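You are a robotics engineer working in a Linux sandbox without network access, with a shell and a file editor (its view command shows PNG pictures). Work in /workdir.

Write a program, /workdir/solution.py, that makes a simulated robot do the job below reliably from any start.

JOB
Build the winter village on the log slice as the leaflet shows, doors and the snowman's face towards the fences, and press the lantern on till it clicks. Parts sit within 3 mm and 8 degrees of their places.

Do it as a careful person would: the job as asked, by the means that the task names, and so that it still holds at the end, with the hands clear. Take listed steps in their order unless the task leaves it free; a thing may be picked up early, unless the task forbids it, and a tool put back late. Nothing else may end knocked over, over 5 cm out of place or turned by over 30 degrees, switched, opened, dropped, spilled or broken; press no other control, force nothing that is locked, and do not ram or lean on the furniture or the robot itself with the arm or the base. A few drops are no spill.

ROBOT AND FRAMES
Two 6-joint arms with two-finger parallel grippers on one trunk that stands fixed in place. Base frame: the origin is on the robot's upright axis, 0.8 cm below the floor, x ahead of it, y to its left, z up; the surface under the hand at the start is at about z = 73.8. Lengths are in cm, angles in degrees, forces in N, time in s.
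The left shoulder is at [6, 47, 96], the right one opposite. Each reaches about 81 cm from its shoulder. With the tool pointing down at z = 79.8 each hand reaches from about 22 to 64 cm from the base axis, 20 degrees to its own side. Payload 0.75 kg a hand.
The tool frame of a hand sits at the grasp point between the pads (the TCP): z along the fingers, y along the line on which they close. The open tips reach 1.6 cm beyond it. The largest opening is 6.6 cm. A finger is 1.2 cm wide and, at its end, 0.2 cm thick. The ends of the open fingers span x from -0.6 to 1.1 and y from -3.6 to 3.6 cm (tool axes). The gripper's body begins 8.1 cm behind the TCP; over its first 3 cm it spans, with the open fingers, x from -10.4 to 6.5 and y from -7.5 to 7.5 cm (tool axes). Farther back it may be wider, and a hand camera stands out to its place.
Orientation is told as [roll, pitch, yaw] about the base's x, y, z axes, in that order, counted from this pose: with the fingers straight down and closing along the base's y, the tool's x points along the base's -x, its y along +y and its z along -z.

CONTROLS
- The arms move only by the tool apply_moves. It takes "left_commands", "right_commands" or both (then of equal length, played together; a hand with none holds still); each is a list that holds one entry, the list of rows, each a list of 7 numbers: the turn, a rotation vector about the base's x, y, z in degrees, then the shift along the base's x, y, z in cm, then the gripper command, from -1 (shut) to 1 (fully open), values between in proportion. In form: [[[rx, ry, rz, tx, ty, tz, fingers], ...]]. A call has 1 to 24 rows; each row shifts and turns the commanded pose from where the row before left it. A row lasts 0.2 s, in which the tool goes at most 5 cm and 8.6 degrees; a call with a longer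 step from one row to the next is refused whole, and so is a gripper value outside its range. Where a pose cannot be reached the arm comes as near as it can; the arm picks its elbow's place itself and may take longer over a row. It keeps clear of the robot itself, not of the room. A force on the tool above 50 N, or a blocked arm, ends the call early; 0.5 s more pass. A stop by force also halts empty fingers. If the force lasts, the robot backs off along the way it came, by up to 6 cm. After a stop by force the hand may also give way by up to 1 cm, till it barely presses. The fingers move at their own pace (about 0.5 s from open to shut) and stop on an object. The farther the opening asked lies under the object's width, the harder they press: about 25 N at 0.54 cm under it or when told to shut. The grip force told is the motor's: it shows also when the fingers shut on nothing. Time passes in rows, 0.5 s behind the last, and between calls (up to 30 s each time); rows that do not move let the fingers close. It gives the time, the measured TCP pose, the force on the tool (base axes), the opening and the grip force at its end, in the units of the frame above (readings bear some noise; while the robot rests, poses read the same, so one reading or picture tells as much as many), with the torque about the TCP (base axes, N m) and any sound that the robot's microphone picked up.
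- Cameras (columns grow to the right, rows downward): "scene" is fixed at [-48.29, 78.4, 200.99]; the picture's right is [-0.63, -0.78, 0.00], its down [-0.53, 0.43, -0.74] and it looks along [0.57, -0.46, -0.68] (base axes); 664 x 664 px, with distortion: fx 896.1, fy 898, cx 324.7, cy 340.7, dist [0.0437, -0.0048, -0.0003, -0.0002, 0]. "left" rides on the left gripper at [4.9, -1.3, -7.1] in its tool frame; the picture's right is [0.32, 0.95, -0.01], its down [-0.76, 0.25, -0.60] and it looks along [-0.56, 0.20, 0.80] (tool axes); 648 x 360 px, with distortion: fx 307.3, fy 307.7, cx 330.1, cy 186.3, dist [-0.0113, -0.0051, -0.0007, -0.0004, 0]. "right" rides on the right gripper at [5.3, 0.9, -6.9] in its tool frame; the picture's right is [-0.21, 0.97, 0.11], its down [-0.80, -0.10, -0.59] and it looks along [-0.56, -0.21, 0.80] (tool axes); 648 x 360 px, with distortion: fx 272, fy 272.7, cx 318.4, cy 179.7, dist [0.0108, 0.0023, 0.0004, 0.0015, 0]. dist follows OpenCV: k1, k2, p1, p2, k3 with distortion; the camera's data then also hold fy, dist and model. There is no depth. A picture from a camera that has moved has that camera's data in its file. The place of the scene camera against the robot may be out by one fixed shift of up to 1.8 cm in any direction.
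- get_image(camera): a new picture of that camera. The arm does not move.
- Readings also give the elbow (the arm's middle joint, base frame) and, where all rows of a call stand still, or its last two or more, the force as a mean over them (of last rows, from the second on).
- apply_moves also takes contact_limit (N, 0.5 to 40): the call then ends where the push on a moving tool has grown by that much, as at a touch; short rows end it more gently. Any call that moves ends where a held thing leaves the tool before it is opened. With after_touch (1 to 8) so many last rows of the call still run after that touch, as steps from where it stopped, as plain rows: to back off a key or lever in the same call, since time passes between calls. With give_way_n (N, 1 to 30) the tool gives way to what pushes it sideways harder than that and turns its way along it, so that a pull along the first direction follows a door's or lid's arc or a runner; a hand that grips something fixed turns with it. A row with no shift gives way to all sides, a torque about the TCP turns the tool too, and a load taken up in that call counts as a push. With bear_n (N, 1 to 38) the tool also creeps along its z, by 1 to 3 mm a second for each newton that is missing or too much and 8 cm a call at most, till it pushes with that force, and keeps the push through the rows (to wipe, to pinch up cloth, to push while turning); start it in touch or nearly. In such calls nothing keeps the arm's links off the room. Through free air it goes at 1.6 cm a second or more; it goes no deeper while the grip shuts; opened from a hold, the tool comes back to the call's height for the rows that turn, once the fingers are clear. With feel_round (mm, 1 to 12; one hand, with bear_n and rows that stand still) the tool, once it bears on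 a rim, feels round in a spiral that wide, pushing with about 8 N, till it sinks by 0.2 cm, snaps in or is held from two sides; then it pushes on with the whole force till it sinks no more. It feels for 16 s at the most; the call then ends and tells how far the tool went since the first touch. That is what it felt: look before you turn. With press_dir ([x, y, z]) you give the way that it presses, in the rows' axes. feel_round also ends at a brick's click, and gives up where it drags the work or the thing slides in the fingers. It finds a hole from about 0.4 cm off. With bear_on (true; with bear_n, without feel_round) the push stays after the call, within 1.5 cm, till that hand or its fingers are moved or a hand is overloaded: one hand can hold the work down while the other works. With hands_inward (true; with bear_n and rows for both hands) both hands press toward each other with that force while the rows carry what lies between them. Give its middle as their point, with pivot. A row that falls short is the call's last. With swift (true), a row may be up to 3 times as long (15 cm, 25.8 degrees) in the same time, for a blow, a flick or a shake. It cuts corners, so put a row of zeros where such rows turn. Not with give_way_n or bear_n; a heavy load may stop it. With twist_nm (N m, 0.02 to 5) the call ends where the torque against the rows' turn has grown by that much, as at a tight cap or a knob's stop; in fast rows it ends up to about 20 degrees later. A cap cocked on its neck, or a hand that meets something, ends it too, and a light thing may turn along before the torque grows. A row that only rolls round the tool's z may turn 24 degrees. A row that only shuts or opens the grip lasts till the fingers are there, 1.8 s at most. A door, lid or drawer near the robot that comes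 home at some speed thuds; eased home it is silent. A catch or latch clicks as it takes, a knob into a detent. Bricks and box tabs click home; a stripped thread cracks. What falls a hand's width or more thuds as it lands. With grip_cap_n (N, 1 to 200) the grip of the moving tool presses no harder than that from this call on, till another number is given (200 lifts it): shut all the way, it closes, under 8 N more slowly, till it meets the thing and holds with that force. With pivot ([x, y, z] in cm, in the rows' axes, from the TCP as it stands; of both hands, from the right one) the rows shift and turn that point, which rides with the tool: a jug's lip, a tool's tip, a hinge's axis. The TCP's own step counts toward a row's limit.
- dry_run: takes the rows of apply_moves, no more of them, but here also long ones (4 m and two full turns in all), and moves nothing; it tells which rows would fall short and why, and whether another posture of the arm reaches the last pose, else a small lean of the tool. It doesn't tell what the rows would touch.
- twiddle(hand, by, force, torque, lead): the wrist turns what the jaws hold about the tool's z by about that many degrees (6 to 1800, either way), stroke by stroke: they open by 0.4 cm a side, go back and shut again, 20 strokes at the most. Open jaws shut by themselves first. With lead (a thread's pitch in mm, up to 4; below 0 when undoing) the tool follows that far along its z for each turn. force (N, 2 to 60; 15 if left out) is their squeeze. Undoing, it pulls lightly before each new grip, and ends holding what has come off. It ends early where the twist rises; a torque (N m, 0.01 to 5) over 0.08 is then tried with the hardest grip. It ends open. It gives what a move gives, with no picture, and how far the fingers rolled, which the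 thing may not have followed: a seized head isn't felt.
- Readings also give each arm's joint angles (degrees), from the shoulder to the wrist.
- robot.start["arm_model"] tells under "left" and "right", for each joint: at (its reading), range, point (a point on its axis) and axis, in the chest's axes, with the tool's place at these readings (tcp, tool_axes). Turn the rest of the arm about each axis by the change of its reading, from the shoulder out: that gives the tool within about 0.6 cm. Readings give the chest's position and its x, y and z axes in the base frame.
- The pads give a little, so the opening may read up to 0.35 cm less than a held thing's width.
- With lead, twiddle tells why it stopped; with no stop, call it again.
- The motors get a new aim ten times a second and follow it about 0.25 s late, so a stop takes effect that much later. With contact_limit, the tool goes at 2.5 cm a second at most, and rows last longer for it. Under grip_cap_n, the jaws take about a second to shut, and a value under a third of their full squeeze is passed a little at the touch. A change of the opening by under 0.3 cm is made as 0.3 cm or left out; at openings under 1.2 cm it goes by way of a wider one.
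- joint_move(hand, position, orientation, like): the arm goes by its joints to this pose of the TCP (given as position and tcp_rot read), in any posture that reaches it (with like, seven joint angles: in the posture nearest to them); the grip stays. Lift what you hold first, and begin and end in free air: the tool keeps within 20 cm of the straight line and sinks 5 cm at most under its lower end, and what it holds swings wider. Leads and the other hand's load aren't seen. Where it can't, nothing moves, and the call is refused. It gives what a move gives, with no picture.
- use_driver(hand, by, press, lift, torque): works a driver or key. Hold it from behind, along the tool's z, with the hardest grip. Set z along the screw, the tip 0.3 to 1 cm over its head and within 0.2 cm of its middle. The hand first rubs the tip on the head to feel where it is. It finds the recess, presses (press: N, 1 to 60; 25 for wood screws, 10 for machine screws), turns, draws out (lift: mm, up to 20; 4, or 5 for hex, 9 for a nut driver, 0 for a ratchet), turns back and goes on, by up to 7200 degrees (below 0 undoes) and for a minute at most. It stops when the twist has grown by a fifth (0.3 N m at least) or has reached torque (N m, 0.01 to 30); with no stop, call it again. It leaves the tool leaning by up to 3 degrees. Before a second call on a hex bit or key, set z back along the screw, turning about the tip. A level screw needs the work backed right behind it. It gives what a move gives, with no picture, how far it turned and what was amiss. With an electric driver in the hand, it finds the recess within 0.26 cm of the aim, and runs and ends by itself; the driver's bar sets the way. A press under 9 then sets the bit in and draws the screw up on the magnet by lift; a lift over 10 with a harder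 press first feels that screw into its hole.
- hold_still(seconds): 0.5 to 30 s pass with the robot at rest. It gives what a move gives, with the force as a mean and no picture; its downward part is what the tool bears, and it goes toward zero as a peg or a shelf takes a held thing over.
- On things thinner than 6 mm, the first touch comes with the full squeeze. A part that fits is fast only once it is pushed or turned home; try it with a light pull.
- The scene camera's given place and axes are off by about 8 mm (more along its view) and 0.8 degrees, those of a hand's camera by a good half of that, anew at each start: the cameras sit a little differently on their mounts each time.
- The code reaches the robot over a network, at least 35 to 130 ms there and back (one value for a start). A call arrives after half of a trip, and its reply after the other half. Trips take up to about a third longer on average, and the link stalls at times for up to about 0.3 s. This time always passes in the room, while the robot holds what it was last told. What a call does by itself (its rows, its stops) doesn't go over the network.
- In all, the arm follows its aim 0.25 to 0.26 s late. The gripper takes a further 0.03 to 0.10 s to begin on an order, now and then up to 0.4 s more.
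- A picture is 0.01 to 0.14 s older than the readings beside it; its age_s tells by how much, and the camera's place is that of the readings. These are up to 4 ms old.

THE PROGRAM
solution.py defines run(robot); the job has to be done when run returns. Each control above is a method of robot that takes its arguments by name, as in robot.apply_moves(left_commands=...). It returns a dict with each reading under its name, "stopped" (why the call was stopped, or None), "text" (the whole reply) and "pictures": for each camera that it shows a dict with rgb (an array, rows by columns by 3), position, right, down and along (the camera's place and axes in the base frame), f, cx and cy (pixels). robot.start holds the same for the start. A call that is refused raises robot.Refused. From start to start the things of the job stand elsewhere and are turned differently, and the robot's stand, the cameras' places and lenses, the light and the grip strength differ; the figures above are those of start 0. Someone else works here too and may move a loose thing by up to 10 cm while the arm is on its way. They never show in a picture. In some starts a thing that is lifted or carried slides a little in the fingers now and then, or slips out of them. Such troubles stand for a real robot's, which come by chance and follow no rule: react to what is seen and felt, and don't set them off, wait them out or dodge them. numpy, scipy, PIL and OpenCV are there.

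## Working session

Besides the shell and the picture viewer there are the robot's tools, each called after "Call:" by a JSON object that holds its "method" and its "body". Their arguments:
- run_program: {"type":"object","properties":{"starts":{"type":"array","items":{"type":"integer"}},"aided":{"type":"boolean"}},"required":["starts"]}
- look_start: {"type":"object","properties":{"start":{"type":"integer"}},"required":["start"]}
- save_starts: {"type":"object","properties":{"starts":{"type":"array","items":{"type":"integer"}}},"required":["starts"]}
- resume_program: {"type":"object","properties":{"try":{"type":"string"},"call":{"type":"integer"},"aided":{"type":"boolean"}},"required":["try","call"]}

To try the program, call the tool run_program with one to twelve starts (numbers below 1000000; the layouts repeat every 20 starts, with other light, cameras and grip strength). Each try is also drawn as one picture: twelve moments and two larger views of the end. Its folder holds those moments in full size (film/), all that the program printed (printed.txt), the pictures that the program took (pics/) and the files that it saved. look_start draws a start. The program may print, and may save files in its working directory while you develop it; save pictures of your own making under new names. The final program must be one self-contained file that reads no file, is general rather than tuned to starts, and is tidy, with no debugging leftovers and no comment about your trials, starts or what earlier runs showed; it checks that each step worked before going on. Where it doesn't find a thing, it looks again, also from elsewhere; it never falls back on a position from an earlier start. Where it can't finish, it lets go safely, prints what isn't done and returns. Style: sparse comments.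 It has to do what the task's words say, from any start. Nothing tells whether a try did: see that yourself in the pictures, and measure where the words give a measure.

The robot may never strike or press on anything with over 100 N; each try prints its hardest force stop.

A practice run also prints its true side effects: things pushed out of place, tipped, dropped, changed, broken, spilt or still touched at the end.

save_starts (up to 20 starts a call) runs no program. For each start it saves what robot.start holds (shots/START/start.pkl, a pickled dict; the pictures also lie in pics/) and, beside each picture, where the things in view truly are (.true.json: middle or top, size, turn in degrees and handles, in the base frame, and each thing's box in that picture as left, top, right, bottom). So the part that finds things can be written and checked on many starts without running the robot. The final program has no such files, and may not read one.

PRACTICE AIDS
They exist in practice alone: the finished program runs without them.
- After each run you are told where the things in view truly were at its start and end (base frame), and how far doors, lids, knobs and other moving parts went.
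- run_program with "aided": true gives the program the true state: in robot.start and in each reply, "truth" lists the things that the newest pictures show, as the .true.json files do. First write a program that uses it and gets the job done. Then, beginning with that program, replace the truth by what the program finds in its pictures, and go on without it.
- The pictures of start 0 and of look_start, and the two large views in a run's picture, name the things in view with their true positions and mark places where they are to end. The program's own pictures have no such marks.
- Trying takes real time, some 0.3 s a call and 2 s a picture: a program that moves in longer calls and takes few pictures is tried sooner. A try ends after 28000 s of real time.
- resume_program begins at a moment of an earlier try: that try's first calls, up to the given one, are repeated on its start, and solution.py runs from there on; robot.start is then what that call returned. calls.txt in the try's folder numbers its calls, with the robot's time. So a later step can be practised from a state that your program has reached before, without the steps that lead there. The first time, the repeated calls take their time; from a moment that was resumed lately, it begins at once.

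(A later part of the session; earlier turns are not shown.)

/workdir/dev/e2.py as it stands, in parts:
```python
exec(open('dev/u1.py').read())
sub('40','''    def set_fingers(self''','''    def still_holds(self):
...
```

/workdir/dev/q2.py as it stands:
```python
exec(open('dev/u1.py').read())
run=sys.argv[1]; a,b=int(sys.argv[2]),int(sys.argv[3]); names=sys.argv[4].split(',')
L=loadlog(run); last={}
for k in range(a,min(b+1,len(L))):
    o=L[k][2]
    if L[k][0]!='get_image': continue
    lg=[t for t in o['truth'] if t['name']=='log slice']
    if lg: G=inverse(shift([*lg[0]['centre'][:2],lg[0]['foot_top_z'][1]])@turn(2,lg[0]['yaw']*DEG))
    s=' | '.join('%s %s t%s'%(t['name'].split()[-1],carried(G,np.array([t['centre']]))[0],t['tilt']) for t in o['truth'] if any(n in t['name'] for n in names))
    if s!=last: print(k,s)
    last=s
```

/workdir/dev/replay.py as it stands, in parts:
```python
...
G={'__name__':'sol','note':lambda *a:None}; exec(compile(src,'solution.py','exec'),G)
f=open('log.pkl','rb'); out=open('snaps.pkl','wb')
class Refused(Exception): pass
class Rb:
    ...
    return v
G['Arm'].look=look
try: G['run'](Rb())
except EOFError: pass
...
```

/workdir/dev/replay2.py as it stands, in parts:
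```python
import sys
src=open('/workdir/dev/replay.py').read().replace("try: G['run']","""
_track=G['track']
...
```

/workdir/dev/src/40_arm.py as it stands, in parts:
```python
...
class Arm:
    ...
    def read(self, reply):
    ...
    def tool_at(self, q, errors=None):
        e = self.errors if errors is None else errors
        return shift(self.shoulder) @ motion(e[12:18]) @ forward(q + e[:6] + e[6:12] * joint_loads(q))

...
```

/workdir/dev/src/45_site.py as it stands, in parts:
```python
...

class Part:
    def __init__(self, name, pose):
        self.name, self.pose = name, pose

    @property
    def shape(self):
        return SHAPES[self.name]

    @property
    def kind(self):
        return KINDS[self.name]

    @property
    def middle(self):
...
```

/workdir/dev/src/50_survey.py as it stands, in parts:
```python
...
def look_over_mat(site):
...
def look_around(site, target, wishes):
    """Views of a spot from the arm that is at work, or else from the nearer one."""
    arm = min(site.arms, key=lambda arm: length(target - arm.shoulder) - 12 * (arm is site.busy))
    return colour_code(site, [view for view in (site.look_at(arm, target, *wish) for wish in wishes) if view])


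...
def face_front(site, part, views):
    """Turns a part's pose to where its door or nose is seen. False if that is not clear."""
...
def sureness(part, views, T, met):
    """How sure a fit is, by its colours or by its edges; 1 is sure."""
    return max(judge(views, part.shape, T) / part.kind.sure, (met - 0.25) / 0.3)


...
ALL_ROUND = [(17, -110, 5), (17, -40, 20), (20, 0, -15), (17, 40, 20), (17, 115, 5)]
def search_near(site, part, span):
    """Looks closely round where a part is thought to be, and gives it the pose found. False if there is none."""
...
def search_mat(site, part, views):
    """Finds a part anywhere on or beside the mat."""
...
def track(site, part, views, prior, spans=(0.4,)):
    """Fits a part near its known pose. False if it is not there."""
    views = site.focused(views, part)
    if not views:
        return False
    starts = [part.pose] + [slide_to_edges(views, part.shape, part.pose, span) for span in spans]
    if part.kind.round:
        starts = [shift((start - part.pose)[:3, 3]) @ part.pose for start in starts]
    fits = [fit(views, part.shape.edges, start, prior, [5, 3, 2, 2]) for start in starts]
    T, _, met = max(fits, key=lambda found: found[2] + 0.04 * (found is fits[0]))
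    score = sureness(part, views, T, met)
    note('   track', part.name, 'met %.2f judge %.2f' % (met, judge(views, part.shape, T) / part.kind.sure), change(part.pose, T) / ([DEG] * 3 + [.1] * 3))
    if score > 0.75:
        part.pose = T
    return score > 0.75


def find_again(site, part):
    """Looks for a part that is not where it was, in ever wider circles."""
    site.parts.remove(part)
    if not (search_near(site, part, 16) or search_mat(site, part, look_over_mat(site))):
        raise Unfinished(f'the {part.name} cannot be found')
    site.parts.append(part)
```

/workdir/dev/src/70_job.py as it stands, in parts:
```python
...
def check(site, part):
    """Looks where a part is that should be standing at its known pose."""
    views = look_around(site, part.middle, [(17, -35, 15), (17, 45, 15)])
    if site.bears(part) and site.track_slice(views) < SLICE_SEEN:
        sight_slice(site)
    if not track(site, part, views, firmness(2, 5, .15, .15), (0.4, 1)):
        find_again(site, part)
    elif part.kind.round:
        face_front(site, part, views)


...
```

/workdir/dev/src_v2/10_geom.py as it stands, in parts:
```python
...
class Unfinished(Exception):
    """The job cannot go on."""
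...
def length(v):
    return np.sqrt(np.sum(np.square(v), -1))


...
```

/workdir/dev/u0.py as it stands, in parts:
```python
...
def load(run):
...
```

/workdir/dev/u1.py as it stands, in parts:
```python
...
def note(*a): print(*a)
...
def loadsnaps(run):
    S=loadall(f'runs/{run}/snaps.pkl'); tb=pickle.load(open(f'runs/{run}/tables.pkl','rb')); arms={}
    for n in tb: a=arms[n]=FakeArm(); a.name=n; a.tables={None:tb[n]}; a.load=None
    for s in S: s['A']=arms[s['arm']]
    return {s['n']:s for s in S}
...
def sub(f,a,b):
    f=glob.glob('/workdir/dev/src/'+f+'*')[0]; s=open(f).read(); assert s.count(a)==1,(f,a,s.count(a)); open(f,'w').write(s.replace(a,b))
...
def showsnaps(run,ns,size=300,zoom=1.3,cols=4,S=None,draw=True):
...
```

```bash
cd /workdir && python3 - <<'EOF'
exec(open('dev/u1.py').read())
sub('70','''    elif part.kind.round:
        face_front(site, part, views)
''','''    elif not face_front(site, part, views):
        face_front(site, part, views + look_around(site, part.middle, ALL_ROUND))
''')
EOF
dev/nt 014_start33 535 700 | cut -c1-170
```

```text
 539 track lamp met 0.73 judge 1.25 [ 0.13 0.17 1.03 -0.45 -0.26 0.39]
 539 sits lamp [ 0.39 -0.01 -0.3 ] tilt 0.34 turned 1.93
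 539 PLAN fir left cost 0.08 grip 0 lean 5.00 
 541 track fir met 0.40 judge 0.47 [ 0.03 -0.07 -0.35 -0.11 -0.52 -0.1 ]
 553 search fir 16 1.55 (array([30.25, 31.23, 75.09]), np.float64(0.9999814048587808))
 553 refit 0.60 0.61 [ 0.05 -0.19 23.33 0.04 0.04 0.06] 1.91
 553 refit 0.59 0.62 [ 0.03 -0.25 17.17 0.16 0. -0.29] 1.83
 553 sits fir [-261.82 12.52 -15.21] tilt 0.43 turned 4.34
 553 PLAN fir left cost 0.07 grip 0 lean 5.00 
 556 track fir met 0.41 judge 0.52 [ 0.07 -0.04 0.19 0.77 -1.24 -0.08]
 568 search fir 16 1.43 (array([30.24, 31.25, 75.12]), np.float64(0.9999931659770785))
 568 refit 0.64 0.65 [ 0.23 -0.1 -11.49 0.11 0.07 -0.05] 1.58
 568 refit 0.63 0.64 [ 0.28 0.31 -9.14 -0.13 0.07 0.07] 1.59
 568 sits fir [-261.96 12.77 -14.77] tilt 0.38 turned 6.29
 568 PLAN fir left cost 0.07 grip 0 lean 5.00 
 571 track fir met 0.46 judge 0.50 [ 0.03 0.01 0.01 0.18 -0.35 -0.12]
 583 search fir 16 1.67 (array([30.23, 31.25, 75.1 ]), np.float64(0.9999836097921495))
 583 refit 0.59 0.61 [ 0.16 -0.49 14.96 0.17 0.12 -0.04] 1.88
 583 refit 0.61 0.62 [ 0.11 -0.35 15.42 0.06 0.09 -0.06] 1.71
 583 sits fir [-261.85 12.48 -15.26] tilt 0.55 turned 0.24
 583 PLAN fir left cost 0.07 grip 0 lean 5.00 
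 586 track fir met 0.41 judge 0.40 [ 0.09 -0.05 0.08 0.56 -1.48 -0.04]
 598 search fir 16 1.70 (array([30.23, 31.24, 75.12]), np.float64(0.9999822289113214))
 598 refit 0.59 0.62 [ 0.1 -0.34 7.59 0.11 0.08 0.08] 1.75
 598 refit 0.60 0.62 [ 0.18 -0.07 -1.5 0.01 0.08 0.11] 1.80
 598 sits fir [-261.65 12.36 -15.18] tilt 0.67 turned 2.56
 598 PLAN fir left cost 0.07 grip 0 lean 5.00 
 601 track fir met 0.53 judge 0.67 [-0. -0.05 -0.29 0.85 -0.95 -0.11]
 603 track fir met 0.57 judge 0.90 [ 0.03 0.04 -0.27 -0.59 1.32 -0.44]
 605 track fir met 0.63 judge 0.75 [ 0.08 0.04 0.67 0.15 -0.19 -0.36]
 606 gripped 3.49 miss [-0.3 -0.16 -1.49] [-0.09 -0.3 -1.68]
 609 hold met 0.76 slid 0.77 w 3.49 [-0.53 0.52 0.07 0.04 0.05 -0.03] [-0.26 0.34 -0.01 -0.1 0.08 0.83]
 611 hold met 0.70 slid 0.74 w 3.49 [-0.31 -0.12 0.16 -0.02 0.08 -0.13] [ 0.02 -0.14 0.04 0.21 0.06 -1.08]
 613 hold met 0.66 slid 0.72 w 3.49 [-0.37 0.09 0.07 0.03 0.01 -0.14] [ 0.39 -0.21 0.11 0.3 -0.16 -1.76]
 613 SLID
 615 hold met 0.70 slid 0.78 w 3.49 [-0.07 0.26 -0.02 0.23 0.07 -0. ] [ 0.53 0.6 0.01 0.34 -0.53 -0.13]
 615 SLID
 615 at mouth [-1.12 -0.05 5.8 ] [-1.12 -0.05 5.8 ] way [0.76 0.65] [0.29 1.13 0.2 ]
 616 slid in [-0.33 -0.08 -3.86] [ 1.4 -2.6 4.2]
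 617 down [ 0.3 -0.44 1.81] [ 11.4 -10.8 -1.1]
 618 wiggled [ 0.71 -0.02 -6.5 ] [-11.8 14.1 5.4]
 619 hold met 0.72 slid 0.78 w 3.47 [-0.06 0.13 0.02 -0.05 0. -0.04] [-0.09 -0.84 0.01 -0.65 -0.03 0.27]
 619 SLID
 619 RESULT fir attempt 0
 625 track fir met 0.75 judge 1.91 [ 0.61 0.11 -0.04 -0.59 0.71 -0.68]
 625 sits fir [ 0.58 -0.05 0.8 ] tilt 0.41 turned 0.28
 625 PLAN fir right cost 7.86 grip 0 lean -30.00 
 628 track fir met 0.43 judge 0.65 [ 0.07 0.02 0.11 -0.25 0.34 -0.09]
 641 search fir 16 1.56 (array([ 64.35, -28.28, 75.09]), np.float64(0.9999955746332029))
 641 refit 0.73 0.74 [ 0.09 -0.2 14.87 0.04 0.05 0.02] 1.82
 641 refit 0.73 0.74 [ 0.17 0.01 -1.73 -0.04 0.05 0.08] 1.69
 641 sits fir [238.82 -67.69 -15.19] tilt 0.20 turned 6.58
 641 PLAN fir right cost 7.87 grip 0 lean -30.00 
 644 track fir met 0.41 judge 0.70 [-0.01 -0.03 0.07 0.32 1.18 -0.04]
 656 search fir 16 1.69 (array([ 64.35, -28.28, 75.1 ]), np.float64(0.9999932270061505))
 656 refit 0.72 0.73 [ 0.15 -0.08 0.83 0.08 0.04 -0.05] 1.88
 656 refit 0.71 0.73 [-0. -0.21 24.06 0.11 -0. -0.11] 1.77
 656 sits fir [238.97 -67.68 -15.2 ] tilt 0.23 turned 7.21
 656 PLAN fir right cost 7.87 grip 0 lean -30.00 
 659 track fir met 0.42 judge 0.68 [ 0.01 0. 0.09 -0.06 1.25 -0.06]
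 671 search fir 16 1.67 (array([ 64.37, -28.28, 75.08]), np.float64(0.9999992931827927))
 671 refit 0.73 0.75 [ 0.14 -0.12 -16.24 0.07 0.04 0.04] 1.75
 671 refit 0.71 0.74 [ 0.12 -0.09 -14.83 0.06 0.03 0.08] 1.79
 671 sits fir [238.92 -67.63 -15.33] tilt 0.27 turned 7.46
 671 PLAN fir right cost 7.88 grip 0 lean -30.00 
 674 track fir met 0.42 judge 1.05 [ 0.05 -0. -0.02 1.13 0.25 -0.05]
 676 track fir met 0.72 judge 1.91 [ 0.04 -0.04 -0.1 -0.87 0.79 -0.2 ]
 678 track fir met 0.79 judge 2.16 [ 0.09 0.08 0.09 -0. 0.11 -0.3 ]
 680 gripped 3.55 miss [-0.69 -0.09 -2.89] [ 0.36 -0.16 0.93]
 683 hold met 0.75 slid 0.78 w 3.55 [-0.68 -0.29 -0.6 0.21 -0.21 -0.04] [-0.39 0.79 -0.21 0.55 0.08 -0.04]
 683 SLID
 686 hold met 0.68 slid 0.79 w 3.55 [-0.34 0.12 -0.28 0.03 -0.06 -0.07] [-0.45 -0.12 -0.14 0.53 -0.02 -0.85]
 686 SLID
 688 hold met 0.71 slid 0.72 w 3.55 [-0.08 0.05 -0.03 -0.05 0.03 -0.03] [ 0.54 2.49 0.33 -1.09 0.31 4.09]
 690 hold met 0.72 slid 0.78 w 3.55 [ 0.17 0.17 0.14 -0.14 0.12 0.01] [ 0.09 1.84 0.07 -0.35 0.11 2.85]
 690 SLID
 690 at mouth [ 0.33 -0.25 1.58] [ 0.33 -0.25 1.58] way [-0.59 0.81] [ 1.68 -0.37 -0.04]
 691 slid in [-1.53 1.53 -3.12] [-0.3 -0.9 8.4]
 692 down [-1.52 1.1 3.26] [18.8 13.8 -1.2]
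 693 wiggled [ -1.21 0.38 -10.49] [23. 18. -5.1]
 694 hold met 0.80 slid 0.76 w 3.55 [-0.1 -0.21 -0.08 0.05 -0.01 -0.01] [-0.48 0.04 -0.31 -0.18 0.1 0.41]
 694 RESULT fir attempt 0
```

```bash
cd /workdir && grep -B1 -h "search .* 16 " runs/01[34]_*/notes.txt | grep track | cut -c1-140; echo; grep -A1 -h "PLAN" runs/014_*/notes.txt | grep track | awk '{n=$5; if($6!="met"){n=$5$6; m=$8; j=$10}else{m=$7;j=$9}; s=(m-0.25)/0.3; if(j>s)s=j; if(s<1.1) print n,m,j,s}' | sort -k4,4n
```

```text
 510   829   32    track lantern met 0.18 judge 0.00 [ 0.02 -0.02 -0.03 14.96 -0.66 -0.04]
 669  1084   40    track spruce met 0.18 judge 0.00 [-0.55 -0.56 -0.16 -0.84  0.99 -0.78]
 547   862   33    track fir met 0.40 judge 0.00 [ 1.    0.59 -0.25 -0.2   0.56 -0.82]
 597   944   39    track spruce met 0.42 judge 0.56 [-0.08  0.01  0.58 -0.56  0.01  0.39]
 598   934   41    track fir met 0.43 judge 0.00 [-0.04  0.07  0.06  0.25 -1.49  0.11]
 733  1166   47    track fir met 0.39 judge 0.00 [-0.1  -0.09 -0.1   2.14 -2.34 -0.21]
 748  1194   49    track fir met 0.46 judge 0.00 [-0.17  0.07 -0.23  0.41 -1.62  0.04]
 763  1222   51    track fir met 0.43 judge 0.00 [-0.18  0.15 -0.26 -0.7  -0.98  0.07]
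 830  1328   55    track spruce met 0.35 judge 0.00 [-0.33 -0.39 -0.7  -4.15  4.32  0.68]
 305   480   24    track blue roof met 0.00 judge 0.00 [-0.    0.    0.08  0.12  0.03  0.01]
 692  1053   43    track spruce met 0.33 judge 0.02 [-0.25  0.32 -0.15 -0.1   0.19  0.03]
 806  1237   51    track spruce met 0.41 judge 0.00 [-1.08 -0.09 -0.   -3.74  1.19 -0.64]
 830  1287   57    track spruce met 0.34 judge 0.00 [ 0.    0.03  1.02  0.16  0.74 -0.03]
 919  1425   68    track spruce met 0.39 judge 0.00 [ 0.25 -0.17 -0.52 -0.48  0.82 -0.03]
1069  1640   91    track spruce met 0.00 judge 0.00 [-0.02 -0.01  0.11 -0.05  0.1   0.01]
1112  1713   98    track spruce met 0.43 judge 0.00 [-1.33 -1.01 -0.54  0.6  -0.28 -0.28]
 164   302   43    track cottage met 0.10 judge 0.00 [ 0.03  0.01 -3.28  0.52  0.01  0.04]
 750  1103   70    track lamp post met 0.38 judge 0.05 [ 0.48 -2.44 -0.19  1.34  1.95 -0.18]
 794  1176   75    track lamp post met 0.00 judge 0.00 [-0.04  0.03 -0.21  0.04  0.19  0.11]
 918  1399   90    track fir met 0.46 judge 0.74 [-0.51  0.15  0.58 -1.09 -0.31  0.23]
 936  1433   92    track fir met 0.45 judge 0.71 [ 0.1  -0.07 -0.53 -0.29  0.38  0.36]
1130  1729  101    track spruce met 0.38 judge 0.58 [-1.06 -0.48 -1.45  2.38 -5.5   1.13]
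1178  1808  104    track spruce met 0.40 judge 0.00 [-1.89  1.51 -0.46  3.89 -2.59  0.3 ]
 662  1071   65    track spruce met 0.40 judge 0.00 [ 0.83  1.21  1.42 -2.64  4.43 -2.13]
 717  1170   72    track spruce met 0.45 judge 0.00 [-0.58 -0.1  -0.53  2.79  2.78  0.27]
 763  1252   79    track spruce met 0.40 judge 0.00 [ 0.01 -0.02 -1.26  0.11  0.47 -0.18]
 807  1329   86    track spruce met 0.22 judge 0.00 [ 0.17 -0.03  1.18  0.91  1.23 -0.3 ]
 936  1539  100    track spruce met 0.39 judge 0.00 [ 0.13  0.2  -0.45  0.57 -0.09  0.37]
 686  1004   39    track spruce met 0.30 judge 0.00 [ 1.34  2.31  0.83 -1.58  0.91  0.04]
 734  1093   46    track spruce met 0.44 judge 0.54 [-0.14 -0.02 -0.59 -0.33 -0.42 -0.02]
 862  1308   52    track spruce met 0.28 judge 0.00 [ 1.2   0.09 -0.53 -3.6   1.91 -1.89]
 887  1363   58    track spruce met 0.30 judge 0.28 [ 0.02 -0.01 -2.38  0.03 -3.22 -0.05]
1007  1559   72    track spruce met 0.44 judge 0.00 [ 0.79  0.33  0.11 -1.18  2.52  0.27]
 559   880   35    track lantern met 0.23 judge 0.00 [-1.02  0.61 -0.07  0.25 -0.44  0.85]
 586   934   39    track lamp post met 0.46 judge 0.31 [-2.45  2.83 -0.38 -0.35  0.96  0.63]
 661  1113   45    track lamp post met 0.34 judge 0.00 [-0.16  0.53  0.54 -1.55 -0.84  0.86]
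 779  1345   76    track fir met 0.27 judge 0.00 [-0.77 -0.93 -1.15 -0.56 -0.17 -0.16]
1010  1762   93    track fir met 0.16 judge 0.00 [ 0.16  0.1   0.71 -2.5  -1.29 -1.14]
1035  1816   99    track fir met 0.46 judge 0.00 [ 0.02 -0.03 -0.86 -2.32  3.47  0.14]
1087  1910  107    track fir met 0.30 judge 0.00 [ 0.19  0.04  0.67  4.35 -3.27 -0.61]
1113  1963  112    track fir met 0.45 judge 0.34 [-0.01  0.06 -0.87  1.65 -1.73  0.15]
1130  1994  114    track fir met 0.44 judge 0.00 [-0.01 -0.06 -0.15  0.12  0.48  0.26]
1147  2026  118    track fir met 0.43 judge 0.41 [-0.02  0.14  0.6   0.89 -3.24 -0.17]
1164  2057  120    track fir met 0.42 judge 0.27 [ 0.    0.18 -0.29 -0.08 -4.22 -0.04]
1204  2121  124    track fir met 0.36 judge 0.00 [-1.14  1.3   1.76  3.19  3.53 -0.55]
1250  2205  131    track fir met 0.23 judge 0.12 [ 1.37  0.37 -0.48 -0.29  0.85 -0.19]
1338  2346  143    track fir met 0.24 judge 0.00 [ 1.04  0.5   0.35 -4.16  1.17  1.26]
1431  2500  154    track spruce met 0.36 judge 0.50 [ 0.26 -0.23  0.62 -5.17 -1.69  0.29]
1507  2619  160    track spruce met 0.46 judge 0.06 [ 0.03  1.48 -0.4  -1.15  0.18  0.49]
1532  2671  163    track spruce met 0.33 judge 0.42 [ 0.05 -0.1   0.85  3.09  0.41  0.05]
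 817  1251   43    track fir met 0.33 judge 0.00 [ 2.1  -0.28  0.13  1.3   2.65  0.76]
 933  1467   52    track fir met 0.24 judge 0.00 [-1.22 -2.07 -0.36 -1.59 -1.93  0.5 ]
 957  1516   58    track fir met 0.18 judge 0.00 [-0.    0.02 -1.21 -0.13 -0.24  0.01]
 695  1056   79    track fir met 0.47 judge 0.54 [ 0.12 -0.08  0.08  6.84 -1.11 -0.09]
 772  1166   84    track spruce met 0.37 judge 0.00 [-1.75 -0.4  -0.54 -5.32  3.46 -0.75]
 860  1316   94    track spruce met 0.35 judge 0.00 [-1.72  0.15  0.65 -2.21 -0.54  0.9 ]
 884  1365   99    track spruce met 0.47 judge 0.49 [-0.    0.01 -4.81 -2.54 -1.47  0.12]
 968  1500  109    track spruce met 0.47 judge 0.33 [  0.02   0.    -0.58 -13.24   4.67  -0.08]
 149   247   20    track cottage met 0.17 judge 0.00 [-0.01  0.01  6.42  1.35  0.23  0.08]
 455   738   32    track snowman head met 0.00 judge 0.00 [-0.   -0.    0.   -0.04  0.04 -0.  ]
 254   419   27    track tower met 0.06 judge 0.00 [ 0.01  0.02  0.98  0.46 -0.35  0.04]
 334   563   29    track blue roof met 0.00 judge 0.00 [ 0.    0.    0.01 -0.06 -0.01  0.  ]
 347   540   27    track snowman body met 0.13 judge 0.00 [ -0.05   0.02   0.03 -14.96   8.19   0.04]
 541   817   36    track fir met 0.40 judge 0.47 [ 0.03 -0.07 -0.35 -0.11 -0.52 -0.1 ]
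 556   845   38    track fir met 0.41 judge 0.52 [ 0.07 -0.04  0.19  0.77 -1.24 -0.08]
 571   874   41    track fir met 0.46 judge 0.50 [ 0.03  0.01  0.01  0.18 -0.35 -0.12]
 586   902   44    track fir met 0.41 judge 0.40 [ 0.09 -0.05  0.08  0.56 -1.48 -0.04]
 628   974   48    track fir met 0.43 judge 0.65 [ 0.07  0.02  0.11 -0.25  0.34 -0.09]
 644  1009   51    track fir met 0.41 judge 0.70 [-0.01 -0.03  0.07  0.32  1.18 -0.04]
 659  1041   54    track fir met 0.42 judge 0.68 [ 0.01  0.    0.09 -0.06  1.25 -0.06]
 630   996   39    track fir met 0.35 judge 0.00 [  0.44  -0.86   0.64   2.21 -10.28   1.11]
 727  1135   50    track fir met 0.46 judge 0.51 [ 0.07 -0.06 -0.37 -0.5  -0.3  -0.1 ]
 523   813   40    track snowman head met 0.00 judge 0.00 [0. 0. 0. 0. 0. 0.]

blueroof 0.00 0.00 0.00
cottage 0.17 0.00 0.00
snowmanbody 0.13 0.00 0.00
snowmanhead 0.00 0.00 0.00
snowmanhead 0.00 0.00 0.00
tower 0.06 0.00 0.00
fir 0.40 0.47 0.5
fir 0.41 0.40 0.533333
fir 0.41 0.52 0.533333
fir 0.43 0.65 0.65
fir 0.42 0.68 0.68
fir 0.41 0.70 0.70
fir 0.46 0.50 0.7
fir 0.46 0.51 0.7
fir 0.42 0.87 0.87
fir 0.52 0.88 0.9
fir 0.52 0.90 0.9
fir 0.53 0.67 0.933333
fir 0.53 0.72 0.933333
fir 0.54 1.02 1.02
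fir 0.56 0.00 1.03333
fir 0.42 1.05 1.05
spruce 0.50 1.06 1.06
```

```bash
cd /workdir && python3 - <<'EOF'
exec(open('dev/u1.py').read())
S=loadsnaps('014_start33')
showsnaps('014_start33',[541,556,603,628,644,676,678,683],S=S,zoom=1.1)
EOF
```

```text
(no output)
```

View /workdir/tmp/a.jpg

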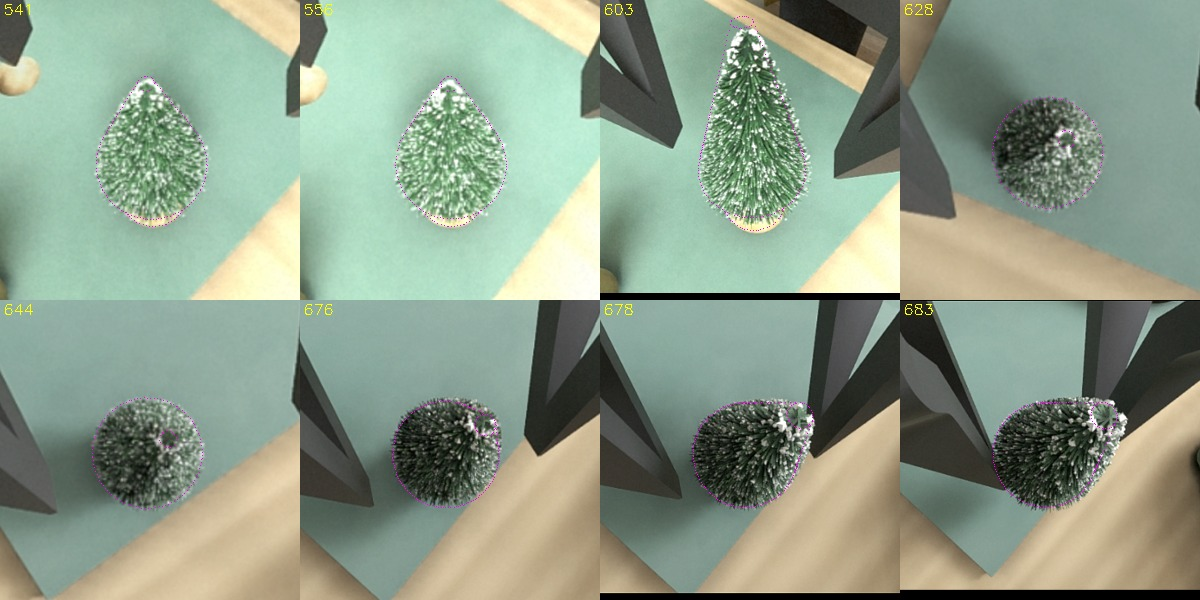

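```bash
cd /workdir && python3 - <<'EOF'
exec(open('dev/u1.py').read())
sub('45','''class Part:
    def __init__(self, name, pose):
        self.name, self.pose = name, pose
''','''class Part:
    """A part of the kit. It is faint once it has been missed in a picture without having moved."""

    def __init__(self, name, pose):
        self.name, self.pose, self.faint = name, pose, False
''')
sub('50','''    score = sureness(part, views, T, met)
    note('   track\'''','''    there = sureness(part, views, T, met) > (0.35 if part.faint else 0.75)
    note('   track\'''')
sub('50','''    if score > 0.75:
        part.pose = T
    return score > 0.75
''','''    if there:
        part.pose = T
    return there
''')
sub('50','''    site.parts.remove(part)
    if not (search_near(site, part, 16) or search_mat(site, part, look_over_mat(site))):
        raise Unfinished(f'the {part.name} cannot be found')
    site.parts.append(part)''','''    expected = part.middle
    site.parts.remove(part)
    if not (search_near(site, part, 16) or search_mat(site, part, look_over_mat(site))):
        raise Unfinished(f'the {part.name} cannot be found')
    part.faint = length(part.middle - expected) < 0.3
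    site.parts.append(part)''')
EOF
dev/nt 014_start36 566 740 | cut -c1-150
```

```text
 566 track fir met 0.84 judge 2.47 [-0.09 -0.53 -0.01 -1.14 0.53 0.45]
 566 sits fir [0.12 0.24 0.08] tilt 0.71 turned 0.09
 566 PLAN fir right cost 14.58 grip 0 lean -40.00 
 570 track fir met 0.70 judge 1.50 [ 0.05 0.01 0.06 -0.49 -1.15 -0.07]
 572 track fir met 0.72 judge 1.44 [ 0.03 -0.06 -0.27 0.54 1.19 -0.11]
 574 track fir met 0.69 judge 1.28 [ 0.06 0.04 -0.19 0.59 -0.03 -0.22]
 575 gripped 3.57 miss [ 0.49 -1.45 -0.49] [-0.81 -2.57 -0.87]
 578 hold met 0.70 slid 0.70 w 3.57 [-0.12 0.07 -0.17 -0.07 -0.08 -0.05] [ 0.71 1.44 0.51 0.61 -0.16 0.43]
 580 hold met 0.71 slid 0.71 w 3.57 [-0.14 0.14 -0.16 -0.02 -0.08 -0.01] [-0.06 0.09 0.04 0.06 -0.06 0.01]
 582 hold met 0.67 slid 0.62 w 3.57 [-0.25 0.49 -0.31 -0.02 -0.09 -0.02] [-0.22 -0.13 -0.13 -0.23 0.13 0.67]
 584 hold met 0.54 slid 0.63 w 3.57 [-0.25 0.42 -0.31 0.04 -0.09 0.01] [ 0.48 -0.38 0.47 -1.01 0.16 1.46]
 584 SLID
 584 at mouth [-1.07 0.25 5.99] [-1.07 0.25 5.99] way [0.13 0.99] [0.86 0.17 0.15]
 585 slid in [ 0.16 2.04 -2.37] [-17.5 -18.8 5.2]
 586 pushed [-0.86 1.53 -3.78] [-16.6 -21. 6.1]
 587 down [-2.67 3.59 6.96] [17.1 21.4 -3.1]
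 588 hold met 0.53 slid 0.58 w 3.57 [-0.14 -0.29 -0.17 0.07 0.02 -0.05] [ 0.23 0.47 0.32 0.78 0.1 -0.76]
 590 hold met 0.50 slid 0.59 w 3.57 [ 0.01 0.2 -0. -0.06 -0.07 -0.04] [-0.1 -4.14 -0.07 -5.83 -0.44 2.7 ]
 590 SLID
 592 hold met 0.61 slid 0.56 w 3.57 [ 0. -0.24 -0.01 -0.07 0.03 -0.07] [ 0.08 0.17 0.05 0.12 0.06 -0.41]
 594 hold met 0.55 slid 0.57 w 3.57 [ 0.06 -0.05 0.1 -0.09 0.01 -0.07] [-0.04 -0.76 0.02 -0.4 0.01 -0.83]
 594 at mouth [ 0.77 -0.31 4.33] [ 0.77 -0.31 4.33] way [-0.99 0.13] [-0.19 -0.05 0.18]
 595 slid in [-2.52 1.25 -2.46] [-13.6 -21.2 4.7]
 596 down [-4.35 2.38 7.34] [14. 20.9 -4.2]
 597 hold met 0.52 slid 0.56 w 3.57 [ 0.05 -0.07 0.07 -0.06 0.01 -0.02] [-0.3 -1.02 -0.24 -1.63 0.02 1.17]
 599 hold met 0.62 slid 0.61 w 3.57 [ 0. -0.33 0.02 0.03 0.05 -0.07] [ 0.29 0.34 0.22 0.59 0.1 -0.9 ]
 601 hold met 0.62 slid 0.63 w 3.57 [-0.11 0.07 -0.13 0.02 0.04 -0.04] [ 0.05 0.64 0.09 1.15 0.05 -0.77]
 603 hold met 0.65 slid 0.68 w 3.57 [0.1 0.11 0.15 0.01 0.07 0. ] [-0.12 0.32 -0.13 0.68 0.06 -0.5 ]
 604 at mouth [-0.66 1.47 6.59] [-1.77 1.9 7.01] way [-0.13 -0.99] [ 0.3 -0.66 0.01]
 605 slid in [-4.26 2.57 7.22] [-4.5 -9.3 10.5]
 606 pushed [-3.57 -0.25 7.55] [-5.4 -8.2 9.7]
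 608 hold met 0.48 slid 0.49 w 3.57 [ 0.04 -0.14 0.09 0.07 0.11 -0.06] [ 0.33 0.79 0.4 1.95 0.05 -1.81]
 610 hold met 0.49 slid 0.53 w 3.57 [ 0.1 -0.14 0.19 0.02 0.06 -0.06] [ 0.17 -0.71 0.17 2.18 -0.2 -3.85]
 612 hold met 0.51 slid 0.50 w 3.57 [ 0. -0.33 0.03 0.02 0.06 -0.05] [ 0.13 0.34 0.23 0.85 0.06 -1.24]
 612 at mouth [1.17 0.22 4.27] [1.17 0.22 4.27] way [0.13 0.99] [-0.19 0.11 0.13]
 613 slid in [-0.82 3.4 -3.36] [-11.4 -14.6 3.1]
 614 down [-3.74 3.07 5.89] [14.4 21. -4.1]
 615 hold met 0.50 slid 0.54 w 3.57 [ 0.02 -0.12 0.06 -0.03 0.01 -0.01] [-0.16 -0.94 -0.22 -1.42 0.07 0.63]
 617 hold met 0.70 slid 0.69 w 3.57 [ 0.01 -0.01 0.01 -0. 0.03 -0.07] [ 0.04 -0.56 0.09 -0.67 -0.14 -0.08]
 619 hold met 0.64 slid 0.61 w 3.57 [ 0.03 -0.17 0.02 -0.08 0.04 -0.08] [-0.02 -0.25 -0.03 0.14 0.05 -1.09]
 621 hold met 0.61 slid 0.56 w 3.57 [ 0.08 -0.15 0.11 -0.09 0.06 -0.07] [ 0.19 -0.29 0.2 -0.25 0.05 -0.8 ]
 621 at mouth [0.69 0.47 4.77] [0.69 0.47 4.77] way [-0.99 0.13] [ 0.01 0.06 -0.16]
 622 slid in [-2.36 1.03 -3.41] [-15.5 -20. 4.8]
 623 down [-4.11 1.33 7.62] [12.7 18. -3.7]
 624 hold met 0.39 slid 0.53 w 3.57 [-0.01 -0.24 -0.01 0.04 0.05 -0.01] [ 0.08 -2.92 0.08 -4.59 0.09 2.91]
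 624 SLID
 624 RESULT fir attempt 4
 630 track fir met 0.35 judge 0.00 [ 0.44 -0.86 0.64 2.21 -10.28 1.11]
 640 search fir 16 1.83 (array([56.15, 3.22, 79.07]), np.float64(-0.3055226295838625))
 640 refit 0.58 0.64 [ 0.57 6.02 1.09 0.37 0.37 -1.1 ] 2.14
 640 refit 0.24 0.31 [ -9.63 -8.07 -18.44 -1.17 -4.3 8.43] 0.00
 651 search fir 4 1.73 (array([56.15, 3.29, 79.04]), np.float64(-0.3067548438679381))
 651 refit 0.61 0.66 [-2.6 2.22 -0.3 0.24 0.1 -1.52] 1.83
 651 refit 0.61 0.63 [-2.59 1.86 -0.35 0.57 0.56 -1.56] 1.74
 651 sits fir [ 46.84 1.2 -20.48] tilt 107.29 turned 7.33
 658 PLAN fir right cost 39.47 grip 1 lean -45.00 
 661 track fir met 0.69 judge 1.71 [-0.01 -0. 0.7 -1.11 0.72 -0.61]
 663 track fir met 0.66 judge 1.70 [-0.07 0.04 -0.1 0.27 -0.15 0.07]
 665 track fir met 0.68 judge 1.24 [ 0.02 -0.01 0.83 -0.65 0.04 -0.02]
 667 gripped 2.86 miss [ 0.88 -1.71 -1.32] [-0.61 0.61 1.16]
 670 hold met 0.63 slid 0.61 w 2.86 [-0.27 0.41 -0.45 0.07 -0.02 0.05] [ 0.58 1.26 0.64 0.68 -0.02 0.53]
 673 hold met 0.65 slid 0.66 w 2.86 [-0.36 -0. -0.55 -0.02 -0.06 0.01] [ 0.28 1.47 0.32 -2.29 -0. 4.3 ]
 675 hold met 0.69 slid 0.70 w 2.86 [ 0.29 0.64 0.43 -0.05 -0.03 0.04] [ 0.28 0.24 0.22 -0.12 -0.17 0.57]
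 677 hold met 0.66 slid 0.66 w 2.86 [ 0.22 0.62 0.32 -0.04 -0.03 0.05] [ 0.14 0.1 0.1 -0.16 -0.17 0.56]
 678 at mouth [1.58 1.29 4.1 ] [ 0.39 -0.91 2.36] way [-0.99 0.13] [-0.13 -0.15 0. ]
 679 SAYS stopped in row 12 (right hand): the held thing left the tool; the commanded pose is now the measured one
 679 slid in [-3.3 2.07 -1.68] [9.5 7.6 0.6]
 680 RESULT fir attempt 0
 680 DROPPED
 693 search fir 16 0.88 (array([55.22, 5.58, 75.99]), np.float64(0.9999861780265082))
 693 refit 0.33 0.71 [-5.17 12.15 10.81 -2.29 -1.24 -2.75] 1.76
 693 refit 0.21 0.71 [-2.98 11.14 -2.33 5.32 7.8 -3.09] 2.01
 703 search fir 4 0.95 (array([55. , 5.65, 76.02]), np.float64(0.9999575740645501))
 703 refit 0.40 0.67 [-4.02 11.86 2.16 -0.3 0.92 -4.3 ] 1.54
 703 refit 0.67 0.68 [-1.03 -1.68 -8.41 0.61 0.51 -0.18] 1.56
 703 sits fir [-17.38 15.62 0.47] tilt 13.21 turned 5.05
 710 PLAN fir left cost 13.85 grip 1 lean 25.00 
 712 track fir met 0.65 judge 1.23 [ 0.02 -0.12 2.13 -7.11 -13.6 0.1 ]
 714 track fir met 0.77 judge 0.78 [-0.03 0.01 1.31 0.16 0.4 0.26]
 716 track fir met 0.75 judge 0.00 [-0.01 0.01 -0.66 -0.76 0.2 0.26]
 718 gripped 2.96 miss [ 1.34 -0.47 2.51] [-0.25 -0.97 1.83]
 721 hold met 0.74 slid 0.75 w 2.96 [ 1.02 1.4 -0.85 1.06 -1.06 -0.02] [ 0.29 0.57 -0.3 0.24 -0.11 0.03]
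 723 hold met 0.80 slid 0.81 w 2.96 [ 1.16 1.43 -0.82 1.07 -1. -0.03] [ 0.46 0.74 0.03 0.22 -0.11 0.5 ]
 725 hold met 0.72 slid 0.74 w 2.96 [ 0.79 1.22 -0.62 0.94 -0.82 0.06] [ 0.49 0.87 -0.17 0.4 -0.23 0.08]
 727 hold met 0.69 slid 0.75 w 2.96 [ 0.88 1.22 -0.67 0.95 -0.84 0.06] [ 0.41 0.99 -0.3 0.36 -0.23 0.38]
 727 SLID
 728 at mouth [1.21 1.53 6.94] [0.93 0.94 2.29] way [0.12 0.99] [0.18 0.01 0.1 ]
 729 slid in [ 1.19 3.48 -1.15] [-3.2 0.9 5.5]
 730 pushed [ 0.93 5.59 -1.14] [ 6.9 -4.3 11.2]
 732 hold met 0.81 slid 0.80 w 2.96 [ 0.12 0.56 0.13 0.51 -0. -0.13] [ 0.09 -0.15 0.16 0.08 -0.07 -0.71]
 734 hold met 0.81 slid 0.78 w 2.96 [ 0.14 0.49 -0.05 0.45 -0.02 -0.04] [-0.16 -0.17 -0.06 0.14 -0.05 -0.88]
 736 hold met 0.73 slid 0.74 w 2.96 [ 0.06 0.72 -0.02 0.54 -0.09 -0.03] [-0.04 0.04 -0.1 0.11 -0.03 -0.38]
 736 at mouth [0.47 0.41 4.7 ] [0.47 0.41 4.7 ] way [ 0.99 -0.12] [ 0.32 -0.11 0.36]
 737 slid in [ 0.39 1.33 -4.99] [-6. 5.6 2.2]
 738 down [ 0.36 1.61 -1.61] [ 16.7 -14.2 -5. ]
 739 touched -0.13 [-4. 1.9 6.9]
 740 hold met 0.72 slid 0.75 w 2.96 [-0.07 -0.4 0.08 -0. -0. -0.04] [-0.16 -2.59 0.07 -1.55 0.04 0.61]
 740 RESULT fir attempt 1
```

```bash
cd /workdir && cat dev/q6.py; python3 dev/q6.py 014_start36 right 583-597; python3 dev/q2.py 014_start36 578 630 fir log | cut -c1-200 | tail -32
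```

```text
exec(open('dev/u1.py').read())
run=sys.argv[1]; L=loadlog(run); nm=sys.argv[2]
for rng in sys.argv[3:]:
  a,b=map(int,rng.split('-'))
  for k in range(a,b+1):
    o=L[k][2]
    if nm+'_commands' not in L[k][1]: continue
    rows=np.array(L[k][1][nm+'_commands'][0]); T=shift(o[nm+'_position']-np.array([6,47*(1 if nm=='left' else -1),96])); T[:3,:3]=Rotation.from_euler('xyz',o[nm+'_tcp_rot'],degrees=True).as_matrix()
    print(k,o['time_s'],len(rows),rows.sum(0)[:6].round(0),o[nm+'_position'],np.delete(o[nm+'_joint angles'],2),o[nm+'_wrist_force'],o['stopped'])
  print()
583 925.6 3 [-0.  0.  0.  0. -0. -1.] [53.5, 4.21, 80.35] [  50.7   63.9   40.6  -18.8   42.3 -142.4] [-7.4, -8.8, 3.7] None
585 929.4 15 [-1. -1. -0.  0. -0. -1.] [53.81, 4.05, 79.52] [  50.6   65.2   39.7  -20.    42.1 -141.8] [-17.5, -18.8, 5.2] None
586 931.6 8 [-1.  0.  0. -0. -0. -1.] [53.77, 4.17, 79.38] [  50.7   65.7   38.9  -19.9   42.6 -142.1] [-16.6, -21.0, 6.1] None
587 933.8 8 [ 1. -5. -0.  0.  1.  3.] [53.74, 4.31, 79.58] [  51.9   64.4   42.7  -28.    39.2 -135.1] [17.1, 21.4, -3.1] None
589 935.9 7 [-3.  0. -0. -0. -1.  4.] [53.2, 3.6, 82.41] [  52.2   61.6   41.7  -26.2   46.2 -139.7] [4.4, 4.6, -6.3] None
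591 937.7 5 [ 1. -3.  0.  0.  0. -1.] [53.42, 3.86, 81.7] [  52.5   61.5   44.3  -30.    41.9 -136.5] [16.0, 22.1, -4.4] None
593 939.1 3 [-1.  1. -0. -0.  0. -4.] [53.42, 4.04, 80.65] [  52.8   63.    43.6  -31.5   41.3 -134.8] [-12.3, -18.6, 4.2] None
595 942.5 13 [-0.  0. -0.  0.  0. -1.] [53.63, 4.57, 79.99] [  53.    65.2   40.6  -31.7   41.7 -134.5] [-13.6, -21.2, 4.7] None
596 944.7 8 [ 5. -2. -0.  0. -0.  2.] [53.72, 4.38, 80.15] [  52.4   62.2   47.9  -35.1   34.3 -128. ] [14.0, 20.9, -4.2] None

578 fir [-10.51   4.2    3.5 ] t0 | fir [31.74 18.14  5.7 ] t0
580 fir [-10.51   4.2    3.5 ] t0 | fir [7.96 6.52 8.3 ] t4
582 fir [-10.51   4.2    3.5 ] t0 | fir [7.82 7.01 5.9 ] t4
584 fir [-10.51   4.2    3.5 ] t0 | fir [7.9  7.22 5.2 ] t4
588 fir [-10.5   4.1   3.5] t0 | fir [7.7 7.2 4.5] t1
590 fir [-10.5   4.1   3.5] t0 | fir [8.43 6.86 7.3 ] t4
592 fir [-10.5   4.1   3.5] t0 | fir [8.13 6.93 6.6 ] t4
594 fir [-10.5   4.1   3.5] t0 | fir [7.93 6.92 5.6 ] t4
597 fir [-10.51   4.2    3.5 ] t0 | fir [7.6  7.19 5.1 ] t4
599 fir [-10.51   4.2    3.5 ] t0 | fir [8.08 7.43 7.9 ] t8
601 fir [-10.51   4.2    3.5 ] t0 | fir [8.1  7.23 6.7 ] t8
603 fir [-10.51   4.2    3.5 ] t0 | fir [8.02 7.03 5.8 ] t7
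608 fir [-10.51   4.2    3.5 ] t0 | fir [8.07 6.43 7.6 ] t1
610 fir [-10.51   4.2    3.5 ] t0 | fir [7.94 6.82 6.5 ] t1
612 fir [-10.51   4.2    3.5 ] t0 | fir [8.11 7.13 5.6 ] t2
615 fir [-10.51   4.2    3.5 ] t0 | fir [7.69 7.3  5.  ] t4
617 fir [-10.51   4.2    3.5 ] t0 | fir [8.33 6.95 7.9 ] t4
619 fir [-10.51   4.2    3.5 ] t0 | fir [8.13 6.93 6.6 ] t4
621 fir [-10.51   4.2    3.5 ] t0 | fir [8.01 7.13 5.7 ] t4
624 fir [-10.51   4.2    3.5 ] t0 | fir [7.6  7.19 5.2 ] t4
628 fir [-10.51   4.2    3.5 ] t0 | fir [12.63  7.13  1.6 ] t105
```

```bash
cd /workdir && cat > dev/replay3.py <<'EOF'
import sys
src=open('/workdir/dev/replay.py').read().replace("out=open('snaps.pkl','wb')","out=open('/dev/null','wb')").replace("G['Arm'].look=look","").replace("try: G['run']","""
_follow=G['Arm'].follow; FL=[]
def follow(a,path,trust=1.0):
    b,s=a.q,a.strain; r=_follow(a,path,trust)
    FL.append(dict(n=Rb.n,arm=a.name,before=b,s0=s,path=np.array(path),q=a.q,s1=a.strain,trust=trust,force=a.force,torque=a.reply[a.name+'_ft_torque'],where=[(f.function,f.lineno) for f in inspect.stack(0)[1:4]],miss=G['change'](a.tool_at(np.array(path)[-1]),a.tool),load=a.load and a.load.name))
    return r
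G['Arm'].follow=follow
try: G['run']""")+"\npickle.dump(FL,open('follow.pkl','wb'))"
exec(src)
EOF
(ls runs | grep 014_ | OMP_NUM_THREADS=1 OPENBLAS_NUM_THREADS=1 xargs -P2 -n1 python3 dev/replay3.py) 2>&1 | tail -3
cat > dev/q8.py <<'EOF'
import pickle,sys,numpy as np
np.set_printoptions(precision=2,suppress=True,linewidth=220); D=180/np.pi
for f in pickle.load(open(f'runs/{sys.argv[1]}/follow.pkl','rb')):
    if int(sys.argv[2])<=f['n']<=int(sys.argv[3]): print(f['n'],f['where'][1][0],f['trust'],'want',(f['path'][-1]-f['before'])[:5]*D,'err',(f['q']-f['path'][-1])[:5]*D,'s',f['s1'][:3]*D,'miss',f['miss'][3:]*10,f['force'])
EOF
python3 dev/q8.py 014_start36 579 624
```

```text
014_start36 871
014_start38 662
014_start39 850
579 approach 1.0 want [ 18.1   11.86 -31.3   27.24   9.86] err [ 0.08  0.01 -0.04  0.19  0.44] s [0.14 1.31 0.38] miss [-1.52 -0.17 -0.7 ] [-6.6 -9.3  2.6]
581 approach 0.5 want [-0.38  2.88 -0.67 -0.69 -2.62] err [-0.02  0.09 -0.23  0.19  0.06] s [-0.13  1.27 -0.26] miss [0.15 0.44 0.18] [-15.2 -18.8   3.2]
583 approach 0.5 want [-0.26  1.38 -0.99  0.32 -0.2 ] err [ 0.08 -0.77  1.29 -0.72 -1.18] s [-0.18  1.7  -1.02] miss [-0.04  0.6   2.92] [-7.4 -8.8  3.7]
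585 slide_in 0 want [-0.1   1.98 -2.04 -0.63  0.66] err [ 0.06 -0.68  1.21 -0.72 -0.94] s [-0.2   2.   -1.57] miss [-0.03 -0.09  2.07] [-17.5 -18.8   5.2]
586 slide_in 0 want [-0.13  0.89 -1.53  0.82  1.02] err [ 0.25 -0.37  0.69 -0.78 -0.55] s [-0.11  1.68 -0.32] miss [-1.29  1.29  1.18] [-16.6 -21.    6.1]
587 run 0 want [ 1.14 -0.63  3.73 -7.17 -3.18] err [ 0.05 -0.58 -0.09 -0.92 -0.11] s [ 0.09 -0.73  0.46] miss [2.47 1.55 8.8 ] [17.1 21.4 -3.1]
589 approach 1 want [ 0.25 -2.15 -2.78  2.85  8.39] err [ 0.12 -0.69  1.86 -1.28 -1.46] s [ 0.14 -1.31 -0.38] miss [-0.64 -0.57 -0.9 ] [ 4.4  4.6 -6.3]
591 approach 0.5 want [ 0.37 -0.06  3.01 -4.7  -4.73] err [-0.08 -0.01 -0.25  0.71  0.32] s [ 0.18 -1.31  0.5 ] miss [-0.14 -0.14  0.61] [16.  22.1 -4.4]
593 approach 0.5 want [ 0.24  1.38 -0.44 -1.68 -0.98] err [ 0.05  0.09 -0.19  0.02  0.35] s [ 0.11  1.26 -0.28] miss [-0.39 -0.22 -0.36] [-12.3 -18.6   4.2]
595 slide_in 0 want [ 0.17  2.52 -3.35  0.4   0.76] err [ 0.05 -0.21  0.26 -0.71 -0.31] s [ 0.09  1.52 -0.63] miss [0.7  0.34 1.99] [-13.6 -21.2   4.7]
596 run 0 want [-0.64 -2.63  7.79 -3.13 -7.65] err [ 0.05 -0.61 -0.19 -0.36 -0.03] s [-0.19 -0.7   0.57] miss [1.62 2.33 9.21] [14.  20.9 -4.2]
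598 approach 1 want [ 0.38 -3.43  2.52 -4.88  1.04] err [-0.04 -0.2   0.67 -0.72 -0.54] s [ 0.14 -1.3   0.38] miss [ 0.05 -0.81 -0.74] [15.2 19.5 -6.4]
600 approach 0.5 want [ 0.24  1.04  0.7  -1.91 -1.29] err [-0.1  -0.18  0.31 -0.33 -0.43] s [0.19 1.39 0.22] miss [ 0.76 -0.24  0.93] [3.1 4.3 2.9]
602 approach 0.5 want [ 0.24  1.15 -0.45 -0.18  0.05] err [-0.05 -0.02 -0.2  -0.14 -0.01] s [ 0.16  1.31 -0.27] miss [1.15 0.31 1.79] [-11.  -16.6   5.2]
604 approach 0.5 want [ 0.17  0.33 -0.08 -0.26  0.33] err [ 0.03 -0.08 -0.26 -0.8  -0.11] s [ 0.12  1.34 -0.25] miss [1.6  1.35 3.87] [ -9.4 -15.1   6.2]
605 slide_in 0 want [ 0.42  0.4   1.14 -0.76 -0.45] err [-0.04 -0.31 -1.05 -0.58  0.33] s [0.18 1.61 0.68] miss [ 4.39  2.78 11.49] [-4.5 -9.3 10.5]
606 slide_in 0 want [ 0.12  0.28  1.23  0.38 -0.38] err [-0.03 -0.85 -0.29 -0.16  0.11] s [-0.1   2.15 -0.08] miss [ 2.57  2.28 12.37] [-5.4 -8.2  9.7]
607 approach 1 want [-1.91 -1.76 -4.42 19.72  5.93] err [ 0.03  0.    0.64 -0.21 -0.42] s [-0.14 -1.3  -0.38] miss [-1.2  -0.8  -3.62] [-2.7 -3.4 -5.5]
609 approach 0.5 want [-0.29  1.53 -0.79 -0.39 -1.32] err [ 0.18  0.47 -0.82 -0.48  0.83] s [-0.23  1.07  0.03] miss [-0.02  0.35 -0.95] [-12.3 -14.1   2.3]
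611 approach 0.5 want [-0.3   0.83  0.18 -0.03 -1.4 ] err [-0.1  -0.22  0.55 -0.28 -0.35] s [-0.09  1.42  0.1 ] miss [ 0.48 -1.41 -0.32] [-0.4  0.8  3.2]
613 slide_in 0 want [-0.39  1.75 -1.69  0.09 -0.36] err [-0.02  0.39 -1.01  0.4   0.56] s [-0.12  0.92  0.64] miss [1.13 1.11 1.14] [-11.4 -14.6   3.1]
614 run 0 want [ 1.3  -0.54  4.02 -9.78 -3.13] err [-0.02 -0.42 -0.42  0.35 -0.03] s [ 0.16 -0.88  0.8 ] miss [1.49 2.58 7.8 ] [14.4 21.  -4.1]
616 approach 1 want [ 0.3  -2.97 -1.58  3.98  8.02] err [ 0.08  0.49 -0.67 -0.17  0.11] s [ 0.14 -1.3  -0.38] miss [ 0.49  1.42 -1.2 ] [-2.1 -3.5 -6.1]
618 approach 0.5 want [-0.07  1.59 -0.71 -0.16 -0.82] err [ 0.1  -0.06  0.13 -0.41 -0.02] s [-0.19  1.34 -0.44] miss [-0.37  0.17  0.3 ] [-13.  -18.    2.8]
620 approach 0.5 want [ 0.02  1.6  -1.24 -0.15 -0.43] err [ 0.04  0.11 -0.27 -0.18  0.36] s [-0.19  1.25 -0.24] miss [ 0.27 -0.31  0.26] [-12.6 -16.4   3.7]
622 slide_in 0 want [ 0.31  2.94 -4.1   0.51  1.04] err [-0.08 -0.19  0.21  0.01 -0.2 ] s [ 0.22  1.5  -0.58] miss [ 0.62 -0.29  1.08] [-15.5 -20.    4.8]
623 run 0 want [-0.54 -2.88  8.32 -3.98 -7.97] err [ 0.05 -0.85  0.18 -0.11 -0.2 ] s [-0.19 -0.46  0.2 ] miss [0.74 2.3  9.51] [12.7 18.  -3.7]
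```

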